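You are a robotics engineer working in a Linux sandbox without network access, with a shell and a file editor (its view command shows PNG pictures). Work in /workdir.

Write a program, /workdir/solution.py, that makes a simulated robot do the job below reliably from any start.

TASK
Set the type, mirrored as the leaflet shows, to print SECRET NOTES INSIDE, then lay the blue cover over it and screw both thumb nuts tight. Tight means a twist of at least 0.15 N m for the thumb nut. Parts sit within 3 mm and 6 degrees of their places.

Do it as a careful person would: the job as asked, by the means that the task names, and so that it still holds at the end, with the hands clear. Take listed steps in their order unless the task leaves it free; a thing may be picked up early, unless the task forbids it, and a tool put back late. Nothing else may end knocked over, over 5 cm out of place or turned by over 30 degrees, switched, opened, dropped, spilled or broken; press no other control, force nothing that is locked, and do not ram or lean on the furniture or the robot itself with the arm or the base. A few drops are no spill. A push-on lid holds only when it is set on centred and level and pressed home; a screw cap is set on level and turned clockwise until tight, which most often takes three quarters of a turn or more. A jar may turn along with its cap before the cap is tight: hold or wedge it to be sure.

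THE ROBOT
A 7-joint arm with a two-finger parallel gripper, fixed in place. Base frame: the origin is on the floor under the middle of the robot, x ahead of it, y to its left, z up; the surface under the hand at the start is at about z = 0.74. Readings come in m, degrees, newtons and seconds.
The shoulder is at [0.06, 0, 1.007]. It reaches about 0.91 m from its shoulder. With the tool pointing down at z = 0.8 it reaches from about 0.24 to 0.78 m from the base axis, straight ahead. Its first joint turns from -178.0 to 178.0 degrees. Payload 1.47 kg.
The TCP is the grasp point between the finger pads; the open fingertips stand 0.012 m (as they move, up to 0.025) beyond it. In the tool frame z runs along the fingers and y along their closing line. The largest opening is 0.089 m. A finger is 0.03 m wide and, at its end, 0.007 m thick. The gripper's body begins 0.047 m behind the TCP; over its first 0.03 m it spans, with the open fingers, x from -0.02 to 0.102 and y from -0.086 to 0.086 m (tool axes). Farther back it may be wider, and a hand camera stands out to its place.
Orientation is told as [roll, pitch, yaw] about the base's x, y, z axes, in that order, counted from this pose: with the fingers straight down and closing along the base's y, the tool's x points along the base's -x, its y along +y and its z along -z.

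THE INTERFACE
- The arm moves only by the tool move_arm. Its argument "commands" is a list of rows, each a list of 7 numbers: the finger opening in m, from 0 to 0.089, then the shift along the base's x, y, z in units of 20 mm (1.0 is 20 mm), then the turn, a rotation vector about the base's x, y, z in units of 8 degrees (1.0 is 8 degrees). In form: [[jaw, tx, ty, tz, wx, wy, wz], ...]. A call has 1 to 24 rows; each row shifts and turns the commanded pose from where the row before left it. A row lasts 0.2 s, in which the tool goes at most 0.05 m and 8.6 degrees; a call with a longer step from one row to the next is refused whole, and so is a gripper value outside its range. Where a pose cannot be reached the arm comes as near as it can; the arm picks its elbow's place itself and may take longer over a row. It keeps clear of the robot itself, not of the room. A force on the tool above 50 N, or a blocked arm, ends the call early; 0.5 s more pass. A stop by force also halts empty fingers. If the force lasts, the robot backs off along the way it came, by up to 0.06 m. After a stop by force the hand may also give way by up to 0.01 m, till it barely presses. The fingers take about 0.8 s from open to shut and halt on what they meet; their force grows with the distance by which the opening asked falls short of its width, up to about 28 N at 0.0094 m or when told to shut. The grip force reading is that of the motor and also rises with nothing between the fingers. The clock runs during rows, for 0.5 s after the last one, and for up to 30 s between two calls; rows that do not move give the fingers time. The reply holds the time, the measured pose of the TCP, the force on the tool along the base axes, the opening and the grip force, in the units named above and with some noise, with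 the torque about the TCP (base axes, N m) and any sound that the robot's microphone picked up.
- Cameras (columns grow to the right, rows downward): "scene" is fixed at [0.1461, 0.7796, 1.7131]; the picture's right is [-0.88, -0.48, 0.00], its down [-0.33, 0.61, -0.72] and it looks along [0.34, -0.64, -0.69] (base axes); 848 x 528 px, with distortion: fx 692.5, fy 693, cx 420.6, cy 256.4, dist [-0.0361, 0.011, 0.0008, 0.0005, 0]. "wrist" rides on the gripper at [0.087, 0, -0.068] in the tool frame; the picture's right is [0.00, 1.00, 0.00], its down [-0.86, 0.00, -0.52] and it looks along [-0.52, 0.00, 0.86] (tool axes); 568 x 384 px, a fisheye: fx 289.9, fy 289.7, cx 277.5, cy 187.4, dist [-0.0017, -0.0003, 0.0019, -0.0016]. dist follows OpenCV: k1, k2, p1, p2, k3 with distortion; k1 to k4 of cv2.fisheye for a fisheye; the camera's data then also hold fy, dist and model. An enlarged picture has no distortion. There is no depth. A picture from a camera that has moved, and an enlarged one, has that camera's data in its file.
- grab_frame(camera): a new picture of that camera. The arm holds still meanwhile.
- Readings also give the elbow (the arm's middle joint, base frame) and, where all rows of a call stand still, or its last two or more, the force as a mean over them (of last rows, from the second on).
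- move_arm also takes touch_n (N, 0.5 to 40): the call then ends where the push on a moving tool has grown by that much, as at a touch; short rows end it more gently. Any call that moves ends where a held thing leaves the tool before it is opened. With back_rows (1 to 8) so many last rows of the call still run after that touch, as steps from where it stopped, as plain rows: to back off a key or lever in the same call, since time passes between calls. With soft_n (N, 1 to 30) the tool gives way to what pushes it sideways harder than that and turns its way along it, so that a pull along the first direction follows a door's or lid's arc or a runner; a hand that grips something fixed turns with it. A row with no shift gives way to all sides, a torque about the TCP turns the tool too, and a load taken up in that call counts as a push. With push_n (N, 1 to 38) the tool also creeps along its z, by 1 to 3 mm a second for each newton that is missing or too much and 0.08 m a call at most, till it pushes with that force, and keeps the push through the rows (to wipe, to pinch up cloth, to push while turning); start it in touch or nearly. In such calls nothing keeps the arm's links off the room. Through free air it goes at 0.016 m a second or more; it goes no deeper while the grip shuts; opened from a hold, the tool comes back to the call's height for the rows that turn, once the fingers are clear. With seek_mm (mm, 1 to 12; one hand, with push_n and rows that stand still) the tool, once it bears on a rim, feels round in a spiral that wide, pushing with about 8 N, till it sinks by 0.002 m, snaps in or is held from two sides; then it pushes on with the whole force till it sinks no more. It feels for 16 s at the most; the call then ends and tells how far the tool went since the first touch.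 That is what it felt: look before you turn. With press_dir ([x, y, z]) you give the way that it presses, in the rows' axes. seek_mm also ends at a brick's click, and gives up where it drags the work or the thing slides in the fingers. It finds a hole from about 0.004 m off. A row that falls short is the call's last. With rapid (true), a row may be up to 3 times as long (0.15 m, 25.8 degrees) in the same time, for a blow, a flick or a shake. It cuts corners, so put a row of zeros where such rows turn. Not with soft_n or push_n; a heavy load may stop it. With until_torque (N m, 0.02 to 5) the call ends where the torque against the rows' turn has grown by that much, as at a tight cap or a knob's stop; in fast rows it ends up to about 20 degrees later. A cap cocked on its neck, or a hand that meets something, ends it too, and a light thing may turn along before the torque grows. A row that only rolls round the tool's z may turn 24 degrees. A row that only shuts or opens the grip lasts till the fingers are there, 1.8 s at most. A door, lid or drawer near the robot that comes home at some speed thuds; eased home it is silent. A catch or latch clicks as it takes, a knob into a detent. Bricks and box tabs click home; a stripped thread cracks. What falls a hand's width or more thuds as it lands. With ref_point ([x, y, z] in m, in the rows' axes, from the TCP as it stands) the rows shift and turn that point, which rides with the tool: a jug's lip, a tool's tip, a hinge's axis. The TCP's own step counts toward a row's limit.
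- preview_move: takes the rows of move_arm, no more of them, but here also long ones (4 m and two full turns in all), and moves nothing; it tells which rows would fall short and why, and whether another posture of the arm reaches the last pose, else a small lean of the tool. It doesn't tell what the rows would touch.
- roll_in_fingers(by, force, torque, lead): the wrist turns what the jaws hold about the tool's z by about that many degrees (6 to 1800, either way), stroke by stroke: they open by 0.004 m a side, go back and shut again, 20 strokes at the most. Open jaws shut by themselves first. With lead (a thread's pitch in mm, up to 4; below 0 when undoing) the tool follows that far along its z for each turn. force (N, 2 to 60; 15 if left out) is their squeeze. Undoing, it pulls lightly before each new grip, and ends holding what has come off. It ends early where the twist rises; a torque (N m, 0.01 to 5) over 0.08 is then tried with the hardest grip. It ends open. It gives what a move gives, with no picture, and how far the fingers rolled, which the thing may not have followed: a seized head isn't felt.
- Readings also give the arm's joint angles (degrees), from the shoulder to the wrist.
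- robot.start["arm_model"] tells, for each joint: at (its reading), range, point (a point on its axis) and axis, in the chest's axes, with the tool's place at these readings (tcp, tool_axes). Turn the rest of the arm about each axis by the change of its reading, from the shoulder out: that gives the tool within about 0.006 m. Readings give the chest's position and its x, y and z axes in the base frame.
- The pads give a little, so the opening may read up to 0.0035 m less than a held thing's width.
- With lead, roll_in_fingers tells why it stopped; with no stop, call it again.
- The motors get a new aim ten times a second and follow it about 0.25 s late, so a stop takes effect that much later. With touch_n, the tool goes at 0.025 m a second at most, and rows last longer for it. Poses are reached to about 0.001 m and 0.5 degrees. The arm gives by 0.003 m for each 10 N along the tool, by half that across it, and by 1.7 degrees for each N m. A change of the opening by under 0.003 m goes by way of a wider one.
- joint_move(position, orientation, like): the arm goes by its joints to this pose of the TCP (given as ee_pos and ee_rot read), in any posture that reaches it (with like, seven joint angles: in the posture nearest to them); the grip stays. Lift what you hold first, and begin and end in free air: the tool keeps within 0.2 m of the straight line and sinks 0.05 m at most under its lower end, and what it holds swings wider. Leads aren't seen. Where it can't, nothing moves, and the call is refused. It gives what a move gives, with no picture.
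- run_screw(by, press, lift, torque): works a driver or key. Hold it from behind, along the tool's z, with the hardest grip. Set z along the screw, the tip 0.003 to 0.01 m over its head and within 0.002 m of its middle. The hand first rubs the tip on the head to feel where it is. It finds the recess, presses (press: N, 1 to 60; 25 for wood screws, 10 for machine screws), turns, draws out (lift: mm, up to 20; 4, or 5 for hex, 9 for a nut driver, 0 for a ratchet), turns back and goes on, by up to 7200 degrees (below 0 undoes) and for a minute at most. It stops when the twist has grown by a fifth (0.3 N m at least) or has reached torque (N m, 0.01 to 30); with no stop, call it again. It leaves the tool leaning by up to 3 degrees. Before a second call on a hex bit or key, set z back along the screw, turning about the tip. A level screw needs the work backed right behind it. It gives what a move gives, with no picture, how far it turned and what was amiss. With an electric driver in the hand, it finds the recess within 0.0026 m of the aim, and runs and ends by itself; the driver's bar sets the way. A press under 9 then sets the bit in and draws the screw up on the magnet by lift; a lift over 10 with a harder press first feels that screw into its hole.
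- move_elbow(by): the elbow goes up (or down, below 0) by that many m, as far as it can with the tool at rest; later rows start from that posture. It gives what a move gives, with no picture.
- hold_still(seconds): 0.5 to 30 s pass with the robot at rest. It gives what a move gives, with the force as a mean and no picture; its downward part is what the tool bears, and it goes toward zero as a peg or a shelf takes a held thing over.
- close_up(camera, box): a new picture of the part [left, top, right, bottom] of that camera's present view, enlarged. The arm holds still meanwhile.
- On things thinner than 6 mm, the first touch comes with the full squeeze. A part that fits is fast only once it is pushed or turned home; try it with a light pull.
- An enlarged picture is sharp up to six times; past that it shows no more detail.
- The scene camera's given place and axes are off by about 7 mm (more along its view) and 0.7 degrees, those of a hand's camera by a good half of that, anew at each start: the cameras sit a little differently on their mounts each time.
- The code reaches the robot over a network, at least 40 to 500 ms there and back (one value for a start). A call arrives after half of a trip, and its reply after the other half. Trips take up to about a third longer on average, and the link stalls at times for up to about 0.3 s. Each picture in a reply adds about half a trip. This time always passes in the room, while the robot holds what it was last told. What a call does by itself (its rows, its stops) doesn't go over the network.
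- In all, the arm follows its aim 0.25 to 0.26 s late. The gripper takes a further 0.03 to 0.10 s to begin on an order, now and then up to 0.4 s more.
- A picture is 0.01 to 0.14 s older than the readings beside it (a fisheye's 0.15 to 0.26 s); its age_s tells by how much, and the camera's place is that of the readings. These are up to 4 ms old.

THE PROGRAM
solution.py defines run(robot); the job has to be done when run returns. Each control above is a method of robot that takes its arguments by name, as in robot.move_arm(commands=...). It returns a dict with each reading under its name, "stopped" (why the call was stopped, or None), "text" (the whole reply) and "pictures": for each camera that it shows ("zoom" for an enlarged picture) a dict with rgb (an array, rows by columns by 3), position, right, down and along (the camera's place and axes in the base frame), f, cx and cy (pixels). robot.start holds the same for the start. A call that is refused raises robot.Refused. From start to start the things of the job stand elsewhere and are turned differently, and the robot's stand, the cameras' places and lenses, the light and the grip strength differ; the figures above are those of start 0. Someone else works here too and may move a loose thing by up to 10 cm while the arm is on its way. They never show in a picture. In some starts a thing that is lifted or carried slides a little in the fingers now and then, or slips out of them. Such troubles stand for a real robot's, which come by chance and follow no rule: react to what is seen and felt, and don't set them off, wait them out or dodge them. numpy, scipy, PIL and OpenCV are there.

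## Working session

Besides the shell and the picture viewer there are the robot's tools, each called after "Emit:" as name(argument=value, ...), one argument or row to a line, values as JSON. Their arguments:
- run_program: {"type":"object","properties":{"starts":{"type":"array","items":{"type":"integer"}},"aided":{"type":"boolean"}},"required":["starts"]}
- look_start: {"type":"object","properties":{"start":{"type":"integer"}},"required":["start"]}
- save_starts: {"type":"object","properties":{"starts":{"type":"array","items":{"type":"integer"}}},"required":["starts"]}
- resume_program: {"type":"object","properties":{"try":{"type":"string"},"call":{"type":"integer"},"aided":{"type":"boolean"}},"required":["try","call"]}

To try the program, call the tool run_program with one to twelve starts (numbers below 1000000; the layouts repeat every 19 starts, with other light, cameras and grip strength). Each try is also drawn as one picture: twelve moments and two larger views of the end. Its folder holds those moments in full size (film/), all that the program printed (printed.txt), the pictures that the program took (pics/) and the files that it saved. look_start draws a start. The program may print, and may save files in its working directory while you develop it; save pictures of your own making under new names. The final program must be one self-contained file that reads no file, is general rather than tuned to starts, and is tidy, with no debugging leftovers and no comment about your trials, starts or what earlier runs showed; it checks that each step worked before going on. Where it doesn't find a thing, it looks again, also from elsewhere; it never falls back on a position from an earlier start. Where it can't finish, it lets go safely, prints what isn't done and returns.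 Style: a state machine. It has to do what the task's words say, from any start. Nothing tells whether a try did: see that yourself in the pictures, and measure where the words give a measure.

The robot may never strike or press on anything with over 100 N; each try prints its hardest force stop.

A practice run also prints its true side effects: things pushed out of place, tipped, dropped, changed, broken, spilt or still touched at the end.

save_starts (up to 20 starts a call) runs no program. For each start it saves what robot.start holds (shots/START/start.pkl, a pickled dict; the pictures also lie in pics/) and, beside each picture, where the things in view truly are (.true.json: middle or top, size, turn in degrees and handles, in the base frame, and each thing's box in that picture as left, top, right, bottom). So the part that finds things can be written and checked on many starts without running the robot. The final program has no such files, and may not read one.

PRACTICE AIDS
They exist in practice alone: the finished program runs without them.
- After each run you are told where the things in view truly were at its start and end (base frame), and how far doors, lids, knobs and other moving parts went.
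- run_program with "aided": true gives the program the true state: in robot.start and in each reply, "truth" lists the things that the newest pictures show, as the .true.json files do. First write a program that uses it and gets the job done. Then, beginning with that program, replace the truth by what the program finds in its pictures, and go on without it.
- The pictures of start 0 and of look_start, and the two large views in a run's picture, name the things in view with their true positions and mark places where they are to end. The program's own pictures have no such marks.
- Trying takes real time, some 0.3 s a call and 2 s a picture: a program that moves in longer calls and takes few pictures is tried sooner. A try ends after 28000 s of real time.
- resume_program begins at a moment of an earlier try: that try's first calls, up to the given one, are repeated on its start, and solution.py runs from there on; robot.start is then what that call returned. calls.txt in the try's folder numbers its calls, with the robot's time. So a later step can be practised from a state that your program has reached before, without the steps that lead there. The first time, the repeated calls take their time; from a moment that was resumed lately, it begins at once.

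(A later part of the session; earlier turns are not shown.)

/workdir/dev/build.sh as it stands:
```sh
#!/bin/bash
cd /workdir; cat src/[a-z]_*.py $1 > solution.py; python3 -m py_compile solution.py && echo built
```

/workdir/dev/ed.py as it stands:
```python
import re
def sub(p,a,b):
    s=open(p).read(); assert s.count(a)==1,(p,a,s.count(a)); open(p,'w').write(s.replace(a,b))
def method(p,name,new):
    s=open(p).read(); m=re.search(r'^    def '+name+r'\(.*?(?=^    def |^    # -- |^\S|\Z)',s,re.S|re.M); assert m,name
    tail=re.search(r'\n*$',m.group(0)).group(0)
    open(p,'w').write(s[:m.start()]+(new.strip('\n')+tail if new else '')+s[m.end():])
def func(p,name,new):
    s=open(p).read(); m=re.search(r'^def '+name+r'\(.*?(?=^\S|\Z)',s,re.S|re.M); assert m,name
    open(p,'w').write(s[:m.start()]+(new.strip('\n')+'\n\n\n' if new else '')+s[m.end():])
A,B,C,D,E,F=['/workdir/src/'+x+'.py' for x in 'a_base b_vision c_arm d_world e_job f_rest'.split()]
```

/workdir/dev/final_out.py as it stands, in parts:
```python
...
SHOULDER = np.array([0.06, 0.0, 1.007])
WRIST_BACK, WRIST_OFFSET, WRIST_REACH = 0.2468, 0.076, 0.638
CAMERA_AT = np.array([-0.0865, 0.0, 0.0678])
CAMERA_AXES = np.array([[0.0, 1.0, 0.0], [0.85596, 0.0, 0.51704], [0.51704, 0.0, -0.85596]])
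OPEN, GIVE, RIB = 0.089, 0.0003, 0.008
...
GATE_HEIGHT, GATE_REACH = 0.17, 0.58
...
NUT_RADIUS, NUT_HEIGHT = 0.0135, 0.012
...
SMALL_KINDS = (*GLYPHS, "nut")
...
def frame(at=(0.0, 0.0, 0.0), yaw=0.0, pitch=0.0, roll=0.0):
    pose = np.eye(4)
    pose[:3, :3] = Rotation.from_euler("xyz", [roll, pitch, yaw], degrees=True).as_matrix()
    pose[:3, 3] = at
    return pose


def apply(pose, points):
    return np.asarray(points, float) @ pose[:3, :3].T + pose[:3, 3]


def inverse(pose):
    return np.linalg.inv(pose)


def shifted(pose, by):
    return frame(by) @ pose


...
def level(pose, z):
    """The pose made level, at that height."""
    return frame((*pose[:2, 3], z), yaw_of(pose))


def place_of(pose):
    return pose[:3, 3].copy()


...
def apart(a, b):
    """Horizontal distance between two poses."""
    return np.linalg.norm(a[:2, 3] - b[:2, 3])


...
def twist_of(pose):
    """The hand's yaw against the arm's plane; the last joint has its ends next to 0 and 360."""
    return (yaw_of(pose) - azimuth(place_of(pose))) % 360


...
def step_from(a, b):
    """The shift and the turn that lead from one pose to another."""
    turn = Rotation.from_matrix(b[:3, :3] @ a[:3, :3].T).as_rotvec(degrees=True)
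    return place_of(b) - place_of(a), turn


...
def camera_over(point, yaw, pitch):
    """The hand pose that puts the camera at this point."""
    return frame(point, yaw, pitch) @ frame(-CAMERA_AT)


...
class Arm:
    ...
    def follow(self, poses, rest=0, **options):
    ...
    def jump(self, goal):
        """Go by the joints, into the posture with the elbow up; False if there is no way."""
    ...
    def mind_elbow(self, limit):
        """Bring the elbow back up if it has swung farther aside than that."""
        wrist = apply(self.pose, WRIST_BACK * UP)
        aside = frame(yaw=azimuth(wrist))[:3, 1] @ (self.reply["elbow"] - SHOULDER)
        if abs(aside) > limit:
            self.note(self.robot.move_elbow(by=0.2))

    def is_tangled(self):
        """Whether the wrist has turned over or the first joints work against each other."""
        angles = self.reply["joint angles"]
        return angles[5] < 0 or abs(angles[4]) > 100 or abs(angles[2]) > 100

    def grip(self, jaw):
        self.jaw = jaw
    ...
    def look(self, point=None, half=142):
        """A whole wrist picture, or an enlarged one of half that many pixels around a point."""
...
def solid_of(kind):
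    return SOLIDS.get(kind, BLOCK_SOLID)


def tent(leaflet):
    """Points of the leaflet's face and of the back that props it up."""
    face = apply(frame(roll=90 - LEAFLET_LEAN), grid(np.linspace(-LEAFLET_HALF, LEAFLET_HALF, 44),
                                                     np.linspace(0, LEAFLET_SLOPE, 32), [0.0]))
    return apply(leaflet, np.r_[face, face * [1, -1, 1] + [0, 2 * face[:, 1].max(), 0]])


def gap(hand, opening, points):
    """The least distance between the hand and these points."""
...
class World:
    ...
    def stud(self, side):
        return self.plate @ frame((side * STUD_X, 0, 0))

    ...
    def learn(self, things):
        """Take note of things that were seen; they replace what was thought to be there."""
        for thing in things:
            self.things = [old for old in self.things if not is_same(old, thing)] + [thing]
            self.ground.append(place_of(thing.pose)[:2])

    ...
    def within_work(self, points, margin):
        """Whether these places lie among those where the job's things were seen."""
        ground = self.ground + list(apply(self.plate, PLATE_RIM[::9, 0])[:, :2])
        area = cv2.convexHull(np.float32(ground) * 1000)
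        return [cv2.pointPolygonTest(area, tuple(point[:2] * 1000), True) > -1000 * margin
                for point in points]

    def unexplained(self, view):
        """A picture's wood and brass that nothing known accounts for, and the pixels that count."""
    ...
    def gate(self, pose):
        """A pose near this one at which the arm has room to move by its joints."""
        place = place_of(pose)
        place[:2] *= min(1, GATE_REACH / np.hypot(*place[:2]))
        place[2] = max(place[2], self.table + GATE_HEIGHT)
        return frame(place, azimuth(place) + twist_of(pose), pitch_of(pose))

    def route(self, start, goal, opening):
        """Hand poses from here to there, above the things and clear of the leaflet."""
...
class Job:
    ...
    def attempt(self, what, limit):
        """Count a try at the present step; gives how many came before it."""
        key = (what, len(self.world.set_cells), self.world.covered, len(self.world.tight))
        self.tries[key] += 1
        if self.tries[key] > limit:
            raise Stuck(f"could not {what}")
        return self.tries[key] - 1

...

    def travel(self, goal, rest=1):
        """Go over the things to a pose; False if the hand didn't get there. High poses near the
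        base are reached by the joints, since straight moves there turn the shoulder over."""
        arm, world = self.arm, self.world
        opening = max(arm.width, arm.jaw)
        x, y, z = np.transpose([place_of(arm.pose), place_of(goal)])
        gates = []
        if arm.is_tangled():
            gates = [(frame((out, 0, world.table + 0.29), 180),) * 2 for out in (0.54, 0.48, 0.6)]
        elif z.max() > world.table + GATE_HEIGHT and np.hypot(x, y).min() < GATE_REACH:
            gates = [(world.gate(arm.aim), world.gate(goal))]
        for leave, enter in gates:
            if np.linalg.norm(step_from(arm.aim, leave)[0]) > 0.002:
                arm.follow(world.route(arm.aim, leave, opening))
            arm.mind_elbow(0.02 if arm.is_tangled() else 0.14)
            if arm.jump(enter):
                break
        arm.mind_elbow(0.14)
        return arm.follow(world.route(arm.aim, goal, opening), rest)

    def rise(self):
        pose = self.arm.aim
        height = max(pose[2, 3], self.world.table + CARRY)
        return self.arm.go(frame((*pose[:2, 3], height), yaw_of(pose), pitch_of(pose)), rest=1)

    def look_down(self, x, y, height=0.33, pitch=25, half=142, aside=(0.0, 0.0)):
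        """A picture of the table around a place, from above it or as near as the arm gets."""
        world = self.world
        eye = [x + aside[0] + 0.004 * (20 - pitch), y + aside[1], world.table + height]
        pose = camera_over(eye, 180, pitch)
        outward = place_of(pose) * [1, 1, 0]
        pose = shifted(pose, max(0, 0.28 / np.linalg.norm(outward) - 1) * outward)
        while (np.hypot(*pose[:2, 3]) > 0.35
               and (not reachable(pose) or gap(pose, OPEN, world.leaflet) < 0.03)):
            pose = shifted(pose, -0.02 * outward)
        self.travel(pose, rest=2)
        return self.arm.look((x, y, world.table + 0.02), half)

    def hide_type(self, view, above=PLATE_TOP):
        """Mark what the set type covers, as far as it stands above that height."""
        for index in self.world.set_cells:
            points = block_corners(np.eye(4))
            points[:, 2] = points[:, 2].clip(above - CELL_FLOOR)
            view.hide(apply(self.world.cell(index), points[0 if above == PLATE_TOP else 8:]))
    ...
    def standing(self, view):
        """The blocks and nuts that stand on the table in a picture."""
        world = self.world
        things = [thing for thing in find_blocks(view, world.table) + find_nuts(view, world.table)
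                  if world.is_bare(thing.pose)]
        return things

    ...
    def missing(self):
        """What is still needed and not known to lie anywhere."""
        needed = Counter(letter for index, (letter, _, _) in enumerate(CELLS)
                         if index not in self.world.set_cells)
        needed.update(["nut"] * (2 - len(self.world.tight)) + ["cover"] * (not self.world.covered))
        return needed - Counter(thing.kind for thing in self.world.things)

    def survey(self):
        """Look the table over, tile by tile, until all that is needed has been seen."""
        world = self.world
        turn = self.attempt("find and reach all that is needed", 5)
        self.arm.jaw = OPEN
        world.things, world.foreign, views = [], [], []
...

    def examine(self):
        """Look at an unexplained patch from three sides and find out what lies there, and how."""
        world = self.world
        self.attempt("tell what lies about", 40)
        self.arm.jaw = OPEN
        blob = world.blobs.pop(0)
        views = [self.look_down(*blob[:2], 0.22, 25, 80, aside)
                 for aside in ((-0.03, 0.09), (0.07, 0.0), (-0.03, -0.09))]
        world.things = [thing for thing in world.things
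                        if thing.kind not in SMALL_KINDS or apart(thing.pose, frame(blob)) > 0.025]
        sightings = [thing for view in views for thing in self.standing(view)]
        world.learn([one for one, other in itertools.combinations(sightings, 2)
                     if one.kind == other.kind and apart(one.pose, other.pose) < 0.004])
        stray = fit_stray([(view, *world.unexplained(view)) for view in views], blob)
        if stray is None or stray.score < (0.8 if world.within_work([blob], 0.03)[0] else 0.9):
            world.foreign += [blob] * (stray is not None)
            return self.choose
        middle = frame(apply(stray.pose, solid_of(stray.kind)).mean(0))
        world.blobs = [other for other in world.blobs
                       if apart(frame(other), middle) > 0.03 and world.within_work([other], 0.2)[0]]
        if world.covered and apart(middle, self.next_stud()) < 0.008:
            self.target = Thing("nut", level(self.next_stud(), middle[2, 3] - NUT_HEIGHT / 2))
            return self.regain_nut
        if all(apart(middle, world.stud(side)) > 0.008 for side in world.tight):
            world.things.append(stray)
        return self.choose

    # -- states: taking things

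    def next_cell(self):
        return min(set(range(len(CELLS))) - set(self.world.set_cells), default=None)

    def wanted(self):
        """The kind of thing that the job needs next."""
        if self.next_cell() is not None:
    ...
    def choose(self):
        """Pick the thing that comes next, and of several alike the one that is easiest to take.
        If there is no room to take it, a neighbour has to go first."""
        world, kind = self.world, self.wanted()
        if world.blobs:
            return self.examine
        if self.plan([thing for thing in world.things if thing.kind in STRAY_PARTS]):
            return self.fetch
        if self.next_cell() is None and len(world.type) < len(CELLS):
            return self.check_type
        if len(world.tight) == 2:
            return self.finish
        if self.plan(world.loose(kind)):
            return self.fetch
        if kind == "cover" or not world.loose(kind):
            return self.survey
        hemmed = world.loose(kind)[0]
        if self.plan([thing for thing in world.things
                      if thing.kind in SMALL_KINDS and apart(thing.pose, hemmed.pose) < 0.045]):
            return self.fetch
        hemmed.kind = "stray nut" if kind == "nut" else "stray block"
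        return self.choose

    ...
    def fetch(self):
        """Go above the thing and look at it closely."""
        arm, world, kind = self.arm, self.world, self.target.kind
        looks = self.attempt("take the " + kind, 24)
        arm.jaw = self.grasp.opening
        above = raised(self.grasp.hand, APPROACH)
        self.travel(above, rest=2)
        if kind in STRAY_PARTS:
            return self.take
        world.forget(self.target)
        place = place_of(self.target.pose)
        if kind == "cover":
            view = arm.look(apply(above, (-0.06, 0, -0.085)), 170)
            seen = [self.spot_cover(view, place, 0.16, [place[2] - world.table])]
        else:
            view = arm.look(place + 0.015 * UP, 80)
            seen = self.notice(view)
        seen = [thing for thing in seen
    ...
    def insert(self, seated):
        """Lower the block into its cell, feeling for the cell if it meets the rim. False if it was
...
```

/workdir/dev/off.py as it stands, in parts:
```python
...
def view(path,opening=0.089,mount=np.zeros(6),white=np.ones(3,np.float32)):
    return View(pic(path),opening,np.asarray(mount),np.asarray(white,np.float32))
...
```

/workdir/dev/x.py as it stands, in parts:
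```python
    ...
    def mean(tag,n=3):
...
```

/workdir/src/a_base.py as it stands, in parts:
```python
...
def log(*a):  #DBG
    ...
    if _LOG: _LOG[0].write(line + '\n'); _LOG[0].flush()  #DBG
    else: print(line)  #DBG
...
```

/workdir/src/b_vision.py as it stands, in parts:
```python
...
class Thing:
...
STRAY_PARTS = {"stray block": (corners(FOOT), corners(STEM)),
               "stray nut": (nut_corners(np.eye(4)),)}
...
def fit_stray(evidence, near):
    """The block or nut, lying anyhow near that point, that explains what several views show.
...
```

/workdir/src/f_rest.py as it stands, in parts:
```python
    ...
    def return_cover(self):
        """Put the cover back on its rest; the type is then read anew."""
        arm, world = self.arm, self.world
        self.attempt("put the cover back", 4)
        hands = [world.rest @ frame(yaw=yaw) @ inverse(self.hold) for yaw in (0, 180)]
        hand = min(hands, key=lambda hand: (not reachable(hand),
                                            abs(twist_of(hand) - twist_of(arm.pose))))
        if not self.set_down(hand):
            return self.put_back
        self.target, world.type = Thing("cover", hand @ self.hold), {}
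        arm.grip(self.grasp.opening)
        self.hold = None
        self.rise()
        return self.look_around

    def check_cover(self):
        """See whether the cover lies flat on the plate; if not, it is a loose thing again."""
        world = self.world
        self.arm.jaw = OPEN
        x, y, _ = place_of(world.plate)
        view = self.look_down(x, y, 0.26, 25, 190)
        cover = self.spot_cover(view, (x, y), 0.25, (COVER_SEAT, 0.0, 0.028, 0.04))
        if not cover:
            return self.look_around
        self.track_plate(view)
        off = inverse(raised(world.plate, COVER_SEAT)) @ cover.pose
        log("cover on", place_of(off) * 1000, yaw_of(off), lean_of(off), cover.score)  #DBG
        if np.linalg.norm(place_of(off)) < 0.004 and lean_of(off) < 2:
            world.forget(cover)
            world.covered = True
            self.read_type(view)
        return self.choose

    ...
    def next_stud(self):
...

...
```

```bash
cd /workdir && cp -r src dev/src_v5 && python3 - <<'EOF'
import sys
sys.path.insert(0,'dev')
from ed import *
func(A,'reachable','''
def span_of(pose):
    """How far the arm has to stretch for a hand pose, from the shoulder to the wrist."""
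    axis = pose[:3, 2]
    flange = place_of(pose) + WRIST_BACK * axis - SHOULDER
    along = flange @ axis
    return np.hypot(along, np.linalg.norm(flange - along * axis) - WRIST_OFFSET)


def reachable(pose, spare=0.0, end=20):
    return (WRIST_FOLDED <= span_of(pose) <= WRIST_REACH + spare
            and np.hypot(*pose[:2, 3]) >= 0.26 and end <= twist_of(pose) <= 360 - end)
''')
sub(A,"WRIST_BACK, WRIST_OFFSET, WRIST_REACH = 0.2468, 0.076, 0.638","WRIST_BACK, WRIST_OFFSET, WRIST_FOLDED, WRIST_REACH = 0.2468, 0.076, 0.165, 0.638")
method(C,'is_tangled','''
    def is_tangled(self):
        """Whether the wrist has turned over or the first joints work against each other."""
        first, second, third, _, fifth, sixth, _ = self.reply["joint angles"]
        return sixth < 0 or second < -80 or abs(first) > 150 or max(abs(third), abs(fifth)) > 100
''')
method(E,'travel','''
    def travel(self, goal, rest=1):
        """Go over the things to a pose; False if the hand didn't get there. An arm that gets
        tangled on the way is straightened out and sent once more."""
        there = self.cross(goal, rest)
        if not there and not self.arm.reply["stopped"] and self.arm.is_tangled():
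            return self.cross(goal, rest)
        return there

    def cross(self, goal, rest):
        """One try at the way. High poses near the base are reached by the joints, since straight
        moves there turn the shoulder over."""
        arm, world = self.arm, self.world
        opening = max(arm.width, arm.jaw)
        x, y, z = np.transpose([place_of(arm.pose), place_of(goal)])
        gates = []
        if arm.is_tangled():
            gates = [(frame((out, 0, world.table + 0.29), 180),) * 2 for out in (0.54, 0.48, 0.6)]
        elif z.max() > world.table + GATE_HEIGHT and np.hypot(x, y).min() < GATE_REACH:
            gates = [(world.gate(arm.aim), world.gate(goal))]
        for leave, enter in gates:
            if np.linalg.norm(step_from(arm.aim, leave)[0]) > 0.002:
                arm.follow(world.route(arm.aim, leave, opening))
            arm.mind_elbow(0.02 if arm.is_tangled() else 0.14)
            if arm.jump(enter):
                break
        arm.mind_elbow(0.14)
        return arm.follow(world.route(arm.aim, goal, opening), rest)
''')
method(E,'look_down','''
    def look_down(self, x, y, height=0.33, pitch=25, half=142, aside=(0.0, 0.0)):
        """A picture of the table around a place, from above it or as near as the arm gets. Near
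        the base the hand leans less, so that the arm doesn't have to fold up."""
        world = self.world
        for lean in range(pitch, -4, -4):
            eye = [x + aside[0] + 0.004 * (20 - lean), y + aside[1], world.table + height]
            pose = camera_over(eye, 180, lean)
            outward = place_of(pose) * [1, 1, 0]
            pose = shifted(pose, max(0, 0.28 / np.linalg.norm(outward) - 1) * outward)
            if span_of(pose) > WRIST_FOLDED + 0.035:
                break
        while (np.hypot(*pose[:2, 3]) > 0.35
               and (not reachable(pose) or gap(pose, OPEN, world.leaflet) < 0.03)):
            pose = shifted(pose, -0.02 * outward)
        self.travel(pose, rest=2)
        return self.arm.look((x, y, world.table + 0.02), half)
''')
sub(E,'''        return needed - Counter(thing.kind for thing in self.world.things)
''','''        return needed - Counter(thing.kind for thing in self.world.things)

    def lost(self):
        """The kinds of stray that what is missing may have become, less those already found."""
        kinds = Counter(stray_kind(kind) for kind in self.missing().elements() if kind != "cover")
        return kinds - Counter(thing.kind for thing in self.world.things)
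''')
method(E,'examine','''
    def examine(self):
        """Look at an unexplained patch from three sides and find out what lies there, and how.
        Away from the work, only a close match with something lost is taken for the job's own."""
        world = self.world
        blob = world.blobs.pop(0)
        among = world.within_work([blob], 0.03)[0]
        if not among and not self.lost():
            return self.choose
        self.attempt("tell what lies about", 40)
        self.arm.jaw = OPEN
        views = [self.look_down(*blob[:2], 0.22, 25, 80, aside)
                 for aside in ((-0.03, 0.09), (0.07, 0.0), (-0.03, -0.09))]
        if np.ptp([view.eye for view in views], axis=0).max() < 0.06:
            return self.choose
        world.things = [thing for thing in world.things
                        if thing.kind not in SMALL_KINDS or apart(thing.pose, frame(blob)) > 0.025]
        sightings = [thing for view in views for thing in self.standing(view)]
        world.learn([one for one, other in itertools.combinations(sightings, 2)
                     if one.kind == other.kind and apart(one.pose, other.pose) < 0.004])
        stray = fit_stray([(view, *world.unexplained(view)) for view in views], blob)
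        if stray is None or stray.score < (0.8 if among else 0.9 if self.lost()[stray.kind] else 1):
            world.foreign += [blob] * (stray is not None)
            return self.choose
        log("stray", stray.kind, place_of(stray.pose), stray.pose[:3, 2].round(2), stray.pose[:3, 0].round(2), stray.score)  #DBG
        middle = frame(apply(stray.pose, solid_of(stray.kind)).mean(0))
        world.blobs = [other for other in world.blobs if apart(frame(other), middle) > 0.03]
        if world.covered and apart(middle, self.next_stud()) < 0.008:
            self.target = Thing("nut", level(self.next_stud(), middle[2, 3] - NUT_HEIGHT / 2))
            return self.regain_nut
        if all(apart(middle, world.stud(side)) > 0.008 for side in world.tight):
            world.things.append(stray)
        return self.choose
''')
sub(E,'''hemmed.kind = "stray nut" if kind == "nut" else "stray block"''','''hemmed.kind = stray_kind(kind)''')
sub(E,'''        self.travel(above, rest=2)
        if kind in STRAY_PARTS:
            return self.take
''','''        there = self.travel(above, rest=2)
        if kind in STRAY_PARTS:
            return self.take if there else self.fetch
''')
sub(D,'''def tent(leaflet):''','''def stray_kind(kind):
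    """What a block or a nut is taken for when it doesn't stand as it should."""
    return "stray nut" if kind == "nut" else "stray block"


def tent(leaflet):''')
EOF
grep -n "def fit_stray" -A60 src/b_vision.py | head -90; sh dev/build.sh; python3 dev/final.py
```

```text
550:def fit_stray(evidence, near):
551-    """The block or nut, lying anyhow near that point, that explains what several views show.
552-    Each piece of evidence is a view, its unexplained warm pixels and the pixels that count."""
553-    disc = grid(*[np.arange(-0.03, 0.0301, 0.0013)] * 2)
554-    disc = disc[np.linalg.norm(disc, axis=1) < 0.03]
555-    for _ in range(3):
556-        seen = []
557-        for view, warm, counts in evidence:
558-            uv = view.project(near) + disc * view.scale(near)
559-            uv = uv[read(np.float32(counts), uv) > 0.99]
560-            seen.append((view, uv, read(warm, uv)))
561-        middles = [(view, warm @ uv / warm.sum()) for view, uv, warm in seen if warm.sum() > 25]
562-        if len(middles) < 2:
563-            return None
564-        near = least_squares(lambda point: np.concatenate(
565-            [*(view.project(point) - uv for view, uv in middles), 50 * (point - near)]), near).x
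566-    warm = np.concatenate([part for _, _, part in seen])
567-
568-    def shape(kind, pose, blur):
569-        return np.concatenate([warm_shape(view, kind, pose, uv, blur) for view, uv, _ in seen])
570-
571-    def refine(kind, pose):
572-        for blur in (0.0012, 0.0004):
573-            def rest(x):
574-                return shape(kind, nudged(pose, x, FREE), blur) - warm
575-
576-            change = least_squares(rest, np.zeros(6), lambda x: jacobian(rest, x),
577-                                   x_scale=(1, 1, 1, 4, 4, 4), ftol=1e-3, max_nfev=20).x
578-            pose = nudged(pose, change, FREE)
579-        model = shape(kind, pose, 0.0002)
580-        return Thing(kind, pose, 2 * (model @ warm) / (model @ model + warm @ warm))
581-
582-    fits = []
583-    for kind, height, count in (("stray block", 0.013, 8), ("stray nut", NUT_HEIGHT / 2, 2)):
584-        poses = [frame(near, heading, lean) @ frame((0, 0, -height), spin)
585-                 for heading, lean, spin in ATTITUDES if kind == "stray block" or not spin]
586-        poses.sort(key=lambda pose: np.linalg.norm(shape(kind, pose, 0.0012) - warm))
587-        fits += [refine(kind, pose) for pose in poses[:count]]
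588-    log("stray fits", [(f.kind[6], round(float(f.score), 3), round(lean_of(f.pose))) for f in fits])  #DBG
589-    return max(fits, key=lambda fit: fit.score)
590-
591-
592-def jacobian(function, x, step=0.05):
593-    at = function(x)
594-    return np.transpose([(function(x + step * change) - at) / step for change in np.eye(len(x))])
595-
596-
597-def calibrate(views, plate):
598-    """Fit how the camera sits and where the plate lies to pictures from several sides."""
599-    def matches(depth):
600-        for view in views:
601-            view.set_mount(np.r_[0, 0, depth, 0, 0, 0])
602-        return [find_plate(view, plate[2, 3], place_of(plate), 0.16, yaw_of(plate), 8)
603-                for view in views]
604-
605-    depth = max(np.arange(-0.03, 0.031, 0.004),
606-                key=lambda depth: sum(score for _, score in matches(depth)))
607-    found = [fit_edges(view, view.light, pose, plate_edges, FREE, (0.004, 0.003, 0.002))[2]
608-             for view, (pose, _) in zip(views, matches(depth))]
609-    log("depth", depth)  #DBG
610-
built
2125 lines; over 100: 0
undefined set()
```

```bash
cd /workdir && python3 - <<'EOF'
import sys
sys.path.insert(0,'dev')
from ed import *
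sub(A,"WRIST_BACK, WRIST_OFFSET, WRIST_FOLDED, WRIST_REACH = 0.2468, 0.076, 0.165, 0.638","WRIST_BACK, WRIST_OFFSET = 0.2468, 0.076\nSPAN_LEAST, SPAN_EASY, SPAN_MOST = 0.125, 0.2, 0.638")
sub(A,"WRIST_FOLDED <= span_of(pose) <= WRIST_REACH + spare","SPAN_LEAST <= span_of(pose) <= SPAN_MOST + spare")
sub(E,"span_of(pose) > WRIST_FOLDED + 0.035","span_of(pose) > SPAN_EASY")
sub(E,'''        if stray is None or stray.score < (0.8 if among else 0.9 if self.lost()[stray.kind] else 1):
            world.foreign += [blob] * (stray is not None)
            return self.choose
''','''        if stray is None:
            return self.choose
        if not (stray.score > 0.8 if among else stray.score > 0.9 and stray.kind in self.lost()):
            world.foreign.append(blob)
            return self.choose
''')
EOF
grep -n WRIST_REACH src/*.py; sh dev/build.sh; python3 dev/final.py; python3 - <<'EOF'
import sys
sys.path.insert(0,'/workdir')
import numpy as np, solution as S
for x,y,h,p in [(0.378,0.185,0.22,25),(0.3,0.0,0.22,25),(0.27,0.1,0.22,25),(0.45,0,0.24,25),(0.45,0,0.33,40),(0.38,0,0.33,14),(0.32,0,0.30,10),(0.5,0,0.24,25)]:
  for aside in ((-0.03, 0.09), (0.07, 0.0), (-0.03, -0.09),(0,0)):
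    for lean in range(p,-4,-4):
        eye=[x+aside[0]+0.004*(20-lean),y+aside[1],0.74+h]
        pose=S.camera_over(eye,180,lean)
        out=S.place_of(pose)*[1,1,0]
        pose=S.shifted(pose,max(0,0.28/np.linalg.norm(out)-1)*out)
        if S.span_of(pose)>S.SPAN_EASY: break
    ray=S.CAMERA_AXES@(S.apply(S.inverse(pose),(x,y,0.76))-S.CAMERA_AT)
    print((x,y,h,p),aside,'lean',lean,S.place_of(pose).round(3),round(S.span_of(pose),3),'angles',np.degrees(np.arctan2(ray[:2],ray[2])).round())
EOF
```

```text
built
2128 lines; over 100: 0
undefined set()
(0.378, 0.185, 0.22, 25) (-0.03, 0.09) lean 25 [0.278 0.275 0.862] 0.232 angles [ 25. -20.]
(0.378, 0.185, 0.22, 25) (0.07, 0.0) lean 25 [0.378 0.185 0.862] 0.218 angles [0. 8.]
(0.378, 0.185, 0.22, 25) (-0.03, -0.09) lean 5 [0.328 0.095 0.885] 0.222 angles [-25. -18.]
(0.378, 0.185, 0.22, 25) (0, 0) lean 17 [0.327 0.185 0.87 ] 0.211 angles [ -0. -11.]
(0.3, 0.0, 0.22, 25) (-0.03, 0.09) lean -3 [0.272 0.09  0.897] 0.217 angles [ 24. -17.]
(0.3, 0.0, 0.22, 25) (0.07, 0.0) lean 5 [0.35  0.    0.885] 0.225 angles [0. 7.]
(0.3, 0.0, 0.22, 25) (-0.03, -0.09) lean -3 [ 0.272 -0.09   0.897] 0.217 angles [-24. -17.]
(0.3, 0.0, 0.22, 25) (0, 0) lean -3 [0.302 0.    0.897] 0.227 angles [ 0. -9.]
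(0.27, 0.1, 0.22, 25) (-0.03, 0.09) lean 1 [0.231 0.19  0.891] 0.219 angles [ 25. -17.]
(0.27, 0.1, 0.22, 25) (0.07, 0.0) lean 5 [0.32  0.1   0.885] 0.217 angles [0. 7.]
(0.27, 0.1, 0.22, 25) (-0.03, -0.09) lean -3 [0.28  0.012 0.897] 0.211 angles [-22.  -8.]
(0.27, 0.1, 0.22, 25) (0, 0) lean -3 [0.272 0.1   0.897] 0.22 angles [ 0. -9.]
(0.45, 0, 0.24, 25) (-0.03, 0.09) lean 17 [0.369 0.09  0.89 ] 0.205 angles [ 23. -19.]
(0.45, 0, 0.24, 25) (0.07, 0.0) lean 25 [0.45  0.    0.882] 0.227 angles [0. 7.]
(0.45, 0, 0.24, 25) (-0.03, -0.09) lean 17 [ 0.369 -0.09   0.89 ] 0.205 angles [-23. -19.]
(0.45, 0, 0.24, 25) (0, 0) lean 17 [0.399 0.    0.89 ] 0.217 angles [  0. -11.]
(0.45, 0, 0.33, 40) (-0.03, 0.09) lean 24 [0.353 0.09  0.973] 0.216 angles [ 17. -16.]
(0.45, 0, 0.33, 40) (0.07, 0.0) lean 32 [0.435 0.    0.967] 0.221 angles [0. 5.]
(0.45, 0, 0.33, 40) (-0.03, -0.09) lean 24 [ 0.353 -0.09   0.973] 0.216 angles [-17. -16.]
(0.45, 0, 0.33, 40) (0, 0) lean 24 [0.383 0.    0.973] 0.222 angles [ -0. -10.]
(0.38, 0, 0.33, 14) (-0.03, 0.09) lean 14 [0.306 0.09  0.983] 0.239 angles [ 17. -18.]
(0.38, 0, 0.33, 14) (0.07, 0.0) lean 14 [0.406 0.    0.983] 0.29 angles [ 0. -0.]
(0.38, 0, 0.33, 14) (-0.03, -0.09) lean 14 [ 0.306 -0.09   0.983] 0.239 angles [-17. -18.]
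(0.38, 0, 0.33, 14) (0, 0) lean 14 [0.336 0.    0.983] 0.244 angles [  0. -13.]
(0.32, 0, 0.3, 10) (-0.03, 0.09) lean 10 [0.264 0.093 0.958] 0.214 angles [ 19. -18.]
(0.32, 0, 0.3, 10) (0.07, 0.0) lean 10 [0.357 0.    0.958] 0.255 angles [0. 0.]
(0.32, 0, 0.3, 10) (-0.03, -0.09) lean 10 [ 0.264 -0.093  0.958] 0.214 angles [-19. -18.]
(0.32, 0, 0.3, 10) (0, 0) lean 10 [0.287 0.    0.958] 0.211 angles [  0. -13.]
(0.5, 0, 0.24, 25) (-0.03, 0.09) lean 21 [0.41  0.09  0.886] 0.221 angles [ 23. -19.]
(0.5, 0, 0.24, 25) (0.07, 0.0) lean 25 [0.5   0.    0.882] 0.275 angles [0. 7.]
(0.5, 0, 0.24, 25) (-0.03, -0.09) lean 21 [ 0.41  -0.09   0.886] 0.221 angles [-23. -19.]
(0.5, 0, 0.24, 25) (0, 0) lean 25 [0.43  0.    0.882] 0.208 angles [ -0. -11.]
```

Emit:
run_program(
  starts=[45,50,51,52,53,54,55,56],
)

```text
start 45: the program ran to its end; ended at 1473 s after 814 calls; force stops 0; side effects: none; picture: runs/037_start45/film.png
truly, at the start (base frame, m): type block middle [0.739, -0.204, 0.756], turned -78.0 degrees; type block middle [0.406, 0.028, 0.756], turned 26.0 degrees; type block middle [0.524, 0.236, 0.756], turned 99.0 degrees; type block middle [0.675, -0.269, 0.756], turned 147.0 degrees; type block middle [0.756, -0.1, 0.756], turned -15.0 degrees; type block middle [0.631, 0.389, 0.756], turned -14.0 degrees; type block middle [0.475, 0.151, 0.756], turned -21.0 degrees; type block middle [0.788, -0.159, 0.756], turned -160.0 degrees; type block middle [0.629, 0.316, 0.756], turned -162.0 degrees; type block middle [0.58, 0.266, 0.756], turned -20.0 degrees; type block middle [0.45, 0.083, 0.756], turned -19.0 degrees; type block middle [0.577, 0.475, 0.756], turned 60.0 degrees; type block middle [0.504, -0.164, 0.756], turned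 -5.0 degrees; type block middle [0.444, 0.244, 0.756], turned -8.0 degrees; type block middle [0.523, 0.474, 0.756], turned -23.0 degrees; type block middle [0.629, 0.231, 0.756], turned -98.0 degrees
truly, at the end (base frame, m): type block middle [0.57, 0.123, 0.764], turned -91.0 degrees; type block middle [0.605, 0.045, 0.764], turned -91.0 degrees; type block middle [0.606, 0.067, 0.764], turned -91.0 degrees; type block middle [0.606, 0.089, 0.764], turned -91.0 degrees; type block middle [0.57, 0.101, 0.764], turned -91.0 degrees; type block middle [0.569, 0.079, 0.764], turned -91.0 degrees; type block middle [0.568, 0.035, 0.764], turned 89.0 degrees; type block middle [0.569, 0.057, 0.764], turned -91.0 degrees; type block middle [0.607, 0.133, 0.764], turned -91.0 degrees; type block middle [0.607, 0.111, 0.764], turned -91.0 degrees; type block middle [0.605, 0.023, 0.764], turned -91.0 degrees; type block middle [0.531, 0.025, 0.764], turned 89.0 degrees; type block middle [0.531, 0.047, 0.764], turned 89.0 degrees; type block middle [0.532, 0.069, 0.764], turned -91.0 degrees; type block middle [0.533, 0.091, 0.764], turned 89.0 degrees; type block middle [0.533, 0.113, 0.764], turned -91.0 degrees
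The type is set, the cover lies on it and both thumb nuts are tight.

start 50: the program ran to its end; ended at 1237 s after 720 calls; force stops 0; side effects: none; picture: runs/037_start50/film.png
truly, at the start (base frame, m): type block middle [0.804, 0.069, 0.756], turned -161.0 degrees; type block middle [0.603, -0.211, 0.756], turned 116.0 degrees; type block middle [0.542, 0.365, 0.756], turned 148.0 degrees; type block middle [0.696, -0.242, 0.756], turned 40.0 degrees; type block middle [0.37, -0.097, 0.756], turned 7.0 degrees; type block middle [0.686, 0.257, 0.756], turned 47.0 degrees; type block middle [0.478, -0.006, 0.756], turned -44.0 degrees; type block middle [0.536, -0.291, 0.756], turned -86.0 degrees; type block middle [0.408, 0.134, 0.756], turned -35.0 degrees; type block middle [0.466, 0.065, 0.756], turned -57.0 degrees; type block middle [0.792, -0.195, 0.756], turned -166.0 degrees; type block middle [0.701, 0.145, 0.756], turned 149.0 degrees; type block middle [0.733, -0.182, 0.756], turned -82.0 degrees; type block middle [0.81, 0.138, 0.756], turned 80.0 degrees; type block middle [0.669, 0.208, 0.756], turned 81.0 degrees; type block middle [0.42, 0.007, 0.756], turned 143.0 degrees
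truly, at the end (base frame, m): type block middle [0.604, -0.075, 0.764], turned -90.0 degrees; type block middle [0.567, 0.001, 0.764], turned -90.0 degrees; type block middle [0.604, -0.031, 0.764], turned -90.0 degrees; type block middle [0.604, -0.01, 0.764], turned -89.0 degrees; type block middle [0.53, 0.035, 0.764], turned -91.0 degrees; type block middle [0.567, -0.021, 0.764], turned -90.0 degrees; type block middle [0.567, -0.065, 0.764], turned 90.0 degrees; type block middle [0.567, -0.042, 0.764], turned 89.0 degrees; type block middle [0.604, 0.034, 0.764], turned -90.0 degrees; type block middle [0.604, -0.053, 0.764], turned -90.0 degrees; type block middle [0.567, 0.023, 0.764], turned -90.0 degrees; type block middle [0.53, -0.075, 0.764], turned -91.0 degrees; type block middle [0.53, -0.053, 0.764], turned 89.0 degrees; type block middle [0.53, -0.031, 0.764], turned -90.0 degrees; type block middle [0.53, -0.009, 0.764], turned -90.0 degrees; type block middle [0.53, 0.013, 0.764], turned -90.0 degrees
The type is set, the cover lies on it and both thumb nuts are tight.

start 51: the program ran to its end; ended at 1079 s after 666 calls; force stops 0; side effects: none; picture: runs/037_start51/film.png
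truly, at the start (base frame, m): type block middle [0.396, 0.161, 0.756], turned 170.0 degrees; type block middle [0.359, -0.07, 0.756], turned 135.0 degrees; type block middle [0.621, 0.234, 0.756], turned -142.0 degrees; type block middle [0.431, -0.144, 0.756], turned -174.0 degrees; type block middle [0.381, 0.034, 0.756], turned -155.0 degrees; type block middle [0.524, 0.327, 0.756], turned 87.0 degrees; type block middle [0.428, -0.268, 0.756], turned 110.0 degrees; type block middle [0.617, -0.122, 0.756], turned 82.0 degrees; type block middle [0.566, 0.396, 0.756], turned 83.0 degrees; type block middle [0.68, -0.161, 0.756], turned 4.0 degrees; type block middle [0.411, -0.091, 0.756], turned -74.0 degrees; type block middle [0.473, 0.27, 0.756], turned -21.0 degrees; type block middle [0.65, -0.256, 0.756], turned -128.0 degrees; type block middle [0.595, 0.31, 0.756], turned 172.0 degrees; type block middle [0.474, 0.465, 0.756], turned 170.0 degrees; type block middle [0.43, 0.058, 0.756], turned -175.0 degrees
truly, at the end (base frame, m): type block middle [0.554, 0.022, 0.764], turned -91.0 degrees; type block middle [0.556, 0.11, 0.764], turned -91.0 degrees; type block middle [0.555, 0.066, 0.764], turned -91.0 degrees; type block middle [0.555, 0.088, 0.764], turned -91.0 degrees; type block middle [0.555, 0.044, 0.764], turned -91.0 degrees; type block middle [0.556, 0.132, 0.764], turned -91.0 degrees; type block middle [0.518, 0.034, 0.764], turned -91.0 degrees; type block middle [0.518, 0.056, 0.764], turned -91.0 degrees; type block middle [0.518, 0.078, 0.764], turned -91.0 degrees; type block middle [0.519, 0.1, 0.764], turned -92.0 degrees; type block middle [0.519, 0.122, 0.764], turned -90.0 degrees; type block middle [0.481, 0.024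, 0.764], turned 89.0 degrees; type block middle [0.481, 0.046, 0.764], turned 89.0 degrees; type block middle [0.481, 0.068, 0.764], turned -91.0 degrees; type block middle [0.482, 0.09, 0.764], turned -91.0 degrees; type block middle [0.482, 0.111, 0.764], turned -91.0 degrees
Stopped: could not tighten a nut. Not done: tightening 2 of the thumb nuts.

start 52: the program ran to its end; ended at 1482 s after 714 calls; force stops 0; side effects: none; picture: runs/037_start52/film.png
truly, at the start (base frame, m): type block middle [0.544, -0.319, 0.756], turned 42.0 degrees; type block middle [0.519, -0.365, 0.756], turned 26.0 degrees; type block middle [0.449, 0.022, 0.756], turned 36.0 degrees; type block middle [0.673, -0.371, 0.756], turned -127.0 degrees; type block middle [0.735, -0.431, 0.756], turned -33.0 degrees; type block middle [0.679, 0.14, 0.756], turned -159.0 degrees; type block middle [0.562, -0.448, 0.756], turned -89.0 degrees; type block middle [0.435, -0.256, 0.756], turned -175.0 degrees; type block middle [0.81, -0.061, 0.756], turned -177.0 degrees; type block middle [0.481, -0.048, 0.756], turned -173.0 degrees; type block middle [0.533, -0.275, 0.756], turned 71.0 degrees; type block middle [0.797, 0.041, 0.756], turned -78.0 degrees; type block middle [0.63, -0.271, 0.756], turned 60.0 degrees; type block middle [0.726, 0.167, 0.756], turned 90.0 degrees; type block middle [0.497, 0.037, 0.756], turned -86.0 degrees; type block middle [0.411, -0.111, 0.756], turned 52.0 degrees
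truly, at the end (base frame, m): type block middle [0.569, -0.076, 0.764], turned -90.0 degrees; type block middle [0.569, -0.099, 0.764], turned -90.0 degrees; type block middle [0.605, -0.132, 0.764], turned -90.0 degrees; type block middle [0.606, -0.11, 0.764], turned -90.0 degrees; type block middle [0.532, -0.065, 0.764], turned -91.0 degrees; type block middle [0.606, -0.066, 0.764], turned -90.0 degrees; type block middle [0.531, -0.153, 0.764], turned 90.0 degrees; type block middle [0.568, -0.143, 0.764], turned 90.0 degrees; type block middle [0.569, -0.121, 0.764], turned -90.0 degrees; type block middle [0.605, -0.154, 0.764], turned -90.0 degrees; type block middle [0.605, -0.176, 0.764], turned -90.0 degrees; type block middle [0.532, -0.109, 0.764], turned 89.0 degrees; type block middle [0.568, -0.165, 0.764], turned -90.0 degrees; type block middle [0.532, -0.131, 0.764], turned -90.0 degrees; type block middle [0.531, -0.175, 0.764], turned 90.0 degrees; type block middle [0.532, -0.087, 0.764], turned -90.0 degrees
The type is set, the cover lies on it and both thumb nuts are tight.

start 53: the program ran to its end; ended at 1557 s after 779 calls; force stops 0; side effects: none; picture: runs/037_start53/film.png
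truly, at the start (base frame, m): type block middle [0.568, 0.051, 0.756], turned -82.0 degrees; type block middle [0.392, -0.008, 0.756], turned -119.0 degrees; type block middle [0.557, 0.6, 0.756], turned 120.0 degrees; type block middle [0.421, -0.059, 0.756], turned 23.0 degrees; type block middle [0.697, 0.107, 0.756], turned -85.0 degrees; type block middle [0.62, 0.461, 0.756], turned 161.0 degrees; type block middle [0.365, 0.254, 0.756], turned -113.0 degrees; type block middle [0.572, 0.109, 0.756], turned 55.0 degrees; type block middle [0.383, 0.55, 0.756], turned -52.0 degrees; type block middle [0.519, 0.447, 0.756], turned -5.0 degrees; type block middle [0.468, 0.084, 0.756], turned -99.0 degrees; type block middle [0.757, 0.411, 0.756], turned -156.0 degrees; type block middle [0.714, 0.029, 0.756], turned -170.0 degrees; type block middle [0.571, 0.437, 0.756], turned 96.0 degrees; type block middle [0.412, 0.301, 0.756], turned 43.0 degrees; type block middle [0.729, 0.48, 0.756], turned 58.0 degrees
truly, at the end (base frame, m): type block middle [0.481, 0.267, 0.764], turned -91.0 degrees; type block middle [0.518, 0.299, 0.764], turned -91.0 degrees; type block middle [0.555, 0.266, 0.764], turned -91.0 degrees; type block middle [0.555, 0.288, 0.764], turned -91.0 degrees; type block middle [0.555, 0.31, 0.764], turned -91.0 degrees; type block middle [0.518, 0.277, 0.764], turned -91.0 degrees; type block middle [0.517, 0.233, 0.764], turned 89.0 degrees; type block middle [0.518, 0.255, 0.764], turned -91.0 degrees; type block middle [0.556, 0.332, 0.764], turned -91.0 degrees; type block middle [0.482, 0.333, 0.764], turned -91.0 degrees; type block middle [0.519, 0.321, 0.764], turned -91.0 degrees; type block middle [0.481, 0.289, 0.764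], turned -91.0 degrees; type block middle [0.481, 0.245, 0.764], turned -91.0 degrees; type block middle [0.554, 0.222, 0.764], turned -91.0 degrees; type block middle [0.48, 0.223, 0.764], turned 89.0 degrees; type block middle [0.482, 0.311, 0.764], turned -91.0 degrees
The type is set, the cover lies on it and both thumb nuts are tight.

start 54: the program ran to its end; ended at 1587 s after 745 calls; force stops 0; side effects: none; picture: runs/037_start54/film.png
truly, at the start (base frame, m): type block middle [0.448, -0.03, 0.756], turned 33.0 degrees; type block middle [0.612, -0.224, 0.756], turned 149.0 degrees; type block middle [0.782, 0.191, 0.756], turned -178.0 degrees; type block middle [0.417, -0.162, 0.756], turned 69.0 degrees; type block middle [0.405, -0.1, 0.756], turned 125.0 degrees; type block middle [0.561, 0.214, 0.756], turned -142.0 degrees; type block middle [0.575, -0.331, 0.756], turned -179.0 degrees; type block middle [0.399, -0.335, 0.756], turned -20.0 degrees; type block middle [0.672, 0.163, 0.756], turned -94.0 degrees; type block middle [0.457, 0.184, 0.756], turned -136.0 degrees; type block middle [0.452, -0.377, 0.756], turned 120.0 degrees; type block middle [0.483, 0.129, 0.756], turned 61.0 degrees; type block middle [0.629, -0.354, 0.756], turned -88.0 degrees; type block middle [0.86, 0.164, 0.756], turned -72.0 degrees; type block middle [0.651, 0.31, 0.756], turned -8.0 degrees; type block middle [0.752, 0.072, 0.756], turned 96.0 degrees
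truly, at the end (base frame, m): type block middle [0.605, -0.125, 0.764], turned -90.0 degrees; type block middle [0.605, -0.103, 0.764], turned -90.0 degrees; type block middle [0.605, -0.081, 0.764], turned -90.0 degrees; type block middle [0.605, -0.059, 0.764], turned -90.0 degrees; type block middle [0.605, -0.037, 0.764], turned -90.0 degrees; type block middle [0.568, -0.07, 0.764], turned -90.0 degrees; type block middle [0.568, -0.114, 0.764], turned -90.0 degrees; type block middle [0.568, -0.091, 0.764], turned 90.0 degrees; type block middle [0.605, -0.015, 0.764], turned -90.0 degrees; type block middle [0.568, -0.048, 0.764], turned -90.0 degrees; type block middle [0.568, -0.026, 0.764], turned -90.0 degrees; type block middle [0.531, -0.124, 0.764], turned -90.0 degrees; type block middle [0.531, -0.102, 0.764], turned 90.0 degrees; type block middle [0.531, -0.081, 0.764], turned -90.0 degrees; type block middle [0.531, -0.058, 0.764], turned -90.0 degrees; type block middle [0.531, -0.036, 0.764], turned -90.0 degrees
The type is set, the cover lies on it and both thumb nuts are tight.

start 55: the program ran to its end; ended at 1658 s after 792 calls; force stops 0; side effects: none; picture: runs/037_start55/film.png
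truly, at the start (base frame, m): type block middle [0.612, -0.203, 0.756], turned -10.0 degrees; type block middle [0.602, -0.136, 0.756], turned 39.0 degrees; type block middle [0.586, 0.258, 0.756], turned 82.0 degrees; type block middle [0.792, -0.142, 0.756], turned 120.0 degrees; type block middle [0.621, -0.289, 0.756], turned 105.0 degrees; type block middle [0.826, 0.341, 0.756], turned -36.0 degrees; type block middle [0.458, 0.008, 0.756], turned 26.0 degrees; type block middle [0.701, -0.135, 0.756], turned -68.0 degrees; type block middle [0.389, 0.328, 0.756], turned 42.0 degrees; type block middle [0.689, 0.354, 0.756], turned -79.0 degrees; type block middle [0.561, -0.217, 0.756], turned 164.0 degrees; type block middle [0.707, 0.298, 0.756], turned 1.0 degrees; type block middle [0.474, -0.201, 0.756], turned -105.0 degrees; type block middle [0.626, 0.291, 0.756], turned -14.0 degrees; type block middle [0.459, 0.225, 0.756], turned 110.0 degrees; type block middle [0.519, 0.386, 0.756], turned 159.0 degrees
truly, at the end (base frame, m): type block middle [0.533, 0.069, 0.764], turned -90.0 degrees; type block middle [0.607, 0.112, 0.764], turned -90.0 degrees; type block middle [0.607, 0.068, 0.764], turned -90.0 degrees; type block middle [0.607, 0.09, 0.764], turned -90.0 degrees; type block middle [0.57, 0.101, 0.764], turned -90.0 degrees; type block middle [0.571, 0.079, 0.764], turned -90.0 degrees; type block middle [0.57, 0.035, 0.764], turned -91.0 degrees; type block middle [0.57, 0.057, 0.764], turned 90.0 degrees; type block middle [0.607, 0.134, 0.764], turned -90.0 degrees; type block middle [0.534, 0.135, 0.764], turned -90.0 degrees; type block middle [0.607, 0.024, 0.764], turned -90.0 degrees; type block middle [0.533, 0.09,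 0.764], turned -91.0 degrees; type block middle [0.533, 0.047, 0.764], turned 90.0 degrees; type block middle [0.57, 0.123, 0.764], turned -90.0 degrees; type block middle [0.533, 0.024, 0.764], turned -90.0 degrees; type block middle [0.534, 0.112, 0.764], turned -90.0 degrees
The type is set, the cover lies on it and both thumb nuts are tight.

start 56: the program ran to its end; ended at 1314 s after 796 calls; force stops 0; side effects: none; picture: runs/037_start56/film.png
truly, at the start (base frame, m): type block middle [0.693, -0.199, 0.756], turned 158.0 degrees; type block middle [0.535, -0.242, 0.756], turned 41.0 degrees; type block middle [0.579, 0.396, 0.756], turned 113.0 degrees; type block middle [0.435, -0.015, 0.756], turned 101.0 degrees; type block middle [0.813, -0.083, 0.756], turned -18.0 degrees; type block middle [0.747, 0.182, 0.756], turned -131.0 degrees; type block middle [0.427, -0.257, 0.756], turned -117.0 degrees; type block middle [0.618, -0.26, 0.756], turned 159.0 degrees; type block middle [0.42, 0.399, 0.756], turned 76.0 degrees; type block middle [0.646, 0.374, 0.756], turned 27.0 degrees; type block middle [0.464, -0.158, 0.756], turned 96.0 degrees; type block middle [0.616, 0.24, 0.756], turned 41.0 degrees; type block middle [0.767, -0.122, 0.756], turned -90.0 degrees; type block middle [0.672, 0.315, 0.756], turned 89.0 degrees; type block middle [0.753, 0.365, 0.756], turned -89.0 degrees; type block middle [0.414, 0.251, 0.756], turned -103.0 degrees
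truly, at the end (base frame, m): type block middle [0.569, 0.073, 0.764], turned -90.0 degrees; type block middle [0.606, -0.004, 0.764], turned -90.0 degrees; type block middle [0.606, 0.018, 0.764], turned -90.0 degrees; type block middle [0.606, 0.04, 0.764], turned -90.0 degrees; type block middle [0.606, 0.062, 0.764], turned -90.0 degrees; type block middle [0.569, 0.029, 0.764], turned -90.0 degrees; type block middle [0.569, -0.015, 0.764], turned 90.0 degrees; type block middle [0.569, 0.007, 0.764], turned -90.0 degrees; type block middle [0.606, 0.084, 0.764], turned -90.0 degrees; type block middle [0.532, 0.085, 0.764], turned -90.0 degrees; type block middle [0.606, -0.026, 0.764], turned -90.0 degrees; type block middle [0.532, -0.025, 0.764], turned 90.0 degrees; type block middle [0.532, -0.004, 0.764], turned 90.0 degrees; type block middle [0.532, 0.019, 0.764], turned -90.0 degrees; type block middle [0.532, 0.041, 0.764], turned 90.0 degrees; type block middle [0.532, 0.063, 0.764], turned -90.0 degrees
The type is set, the cover lies on it and both thumb nuts are tight.
```

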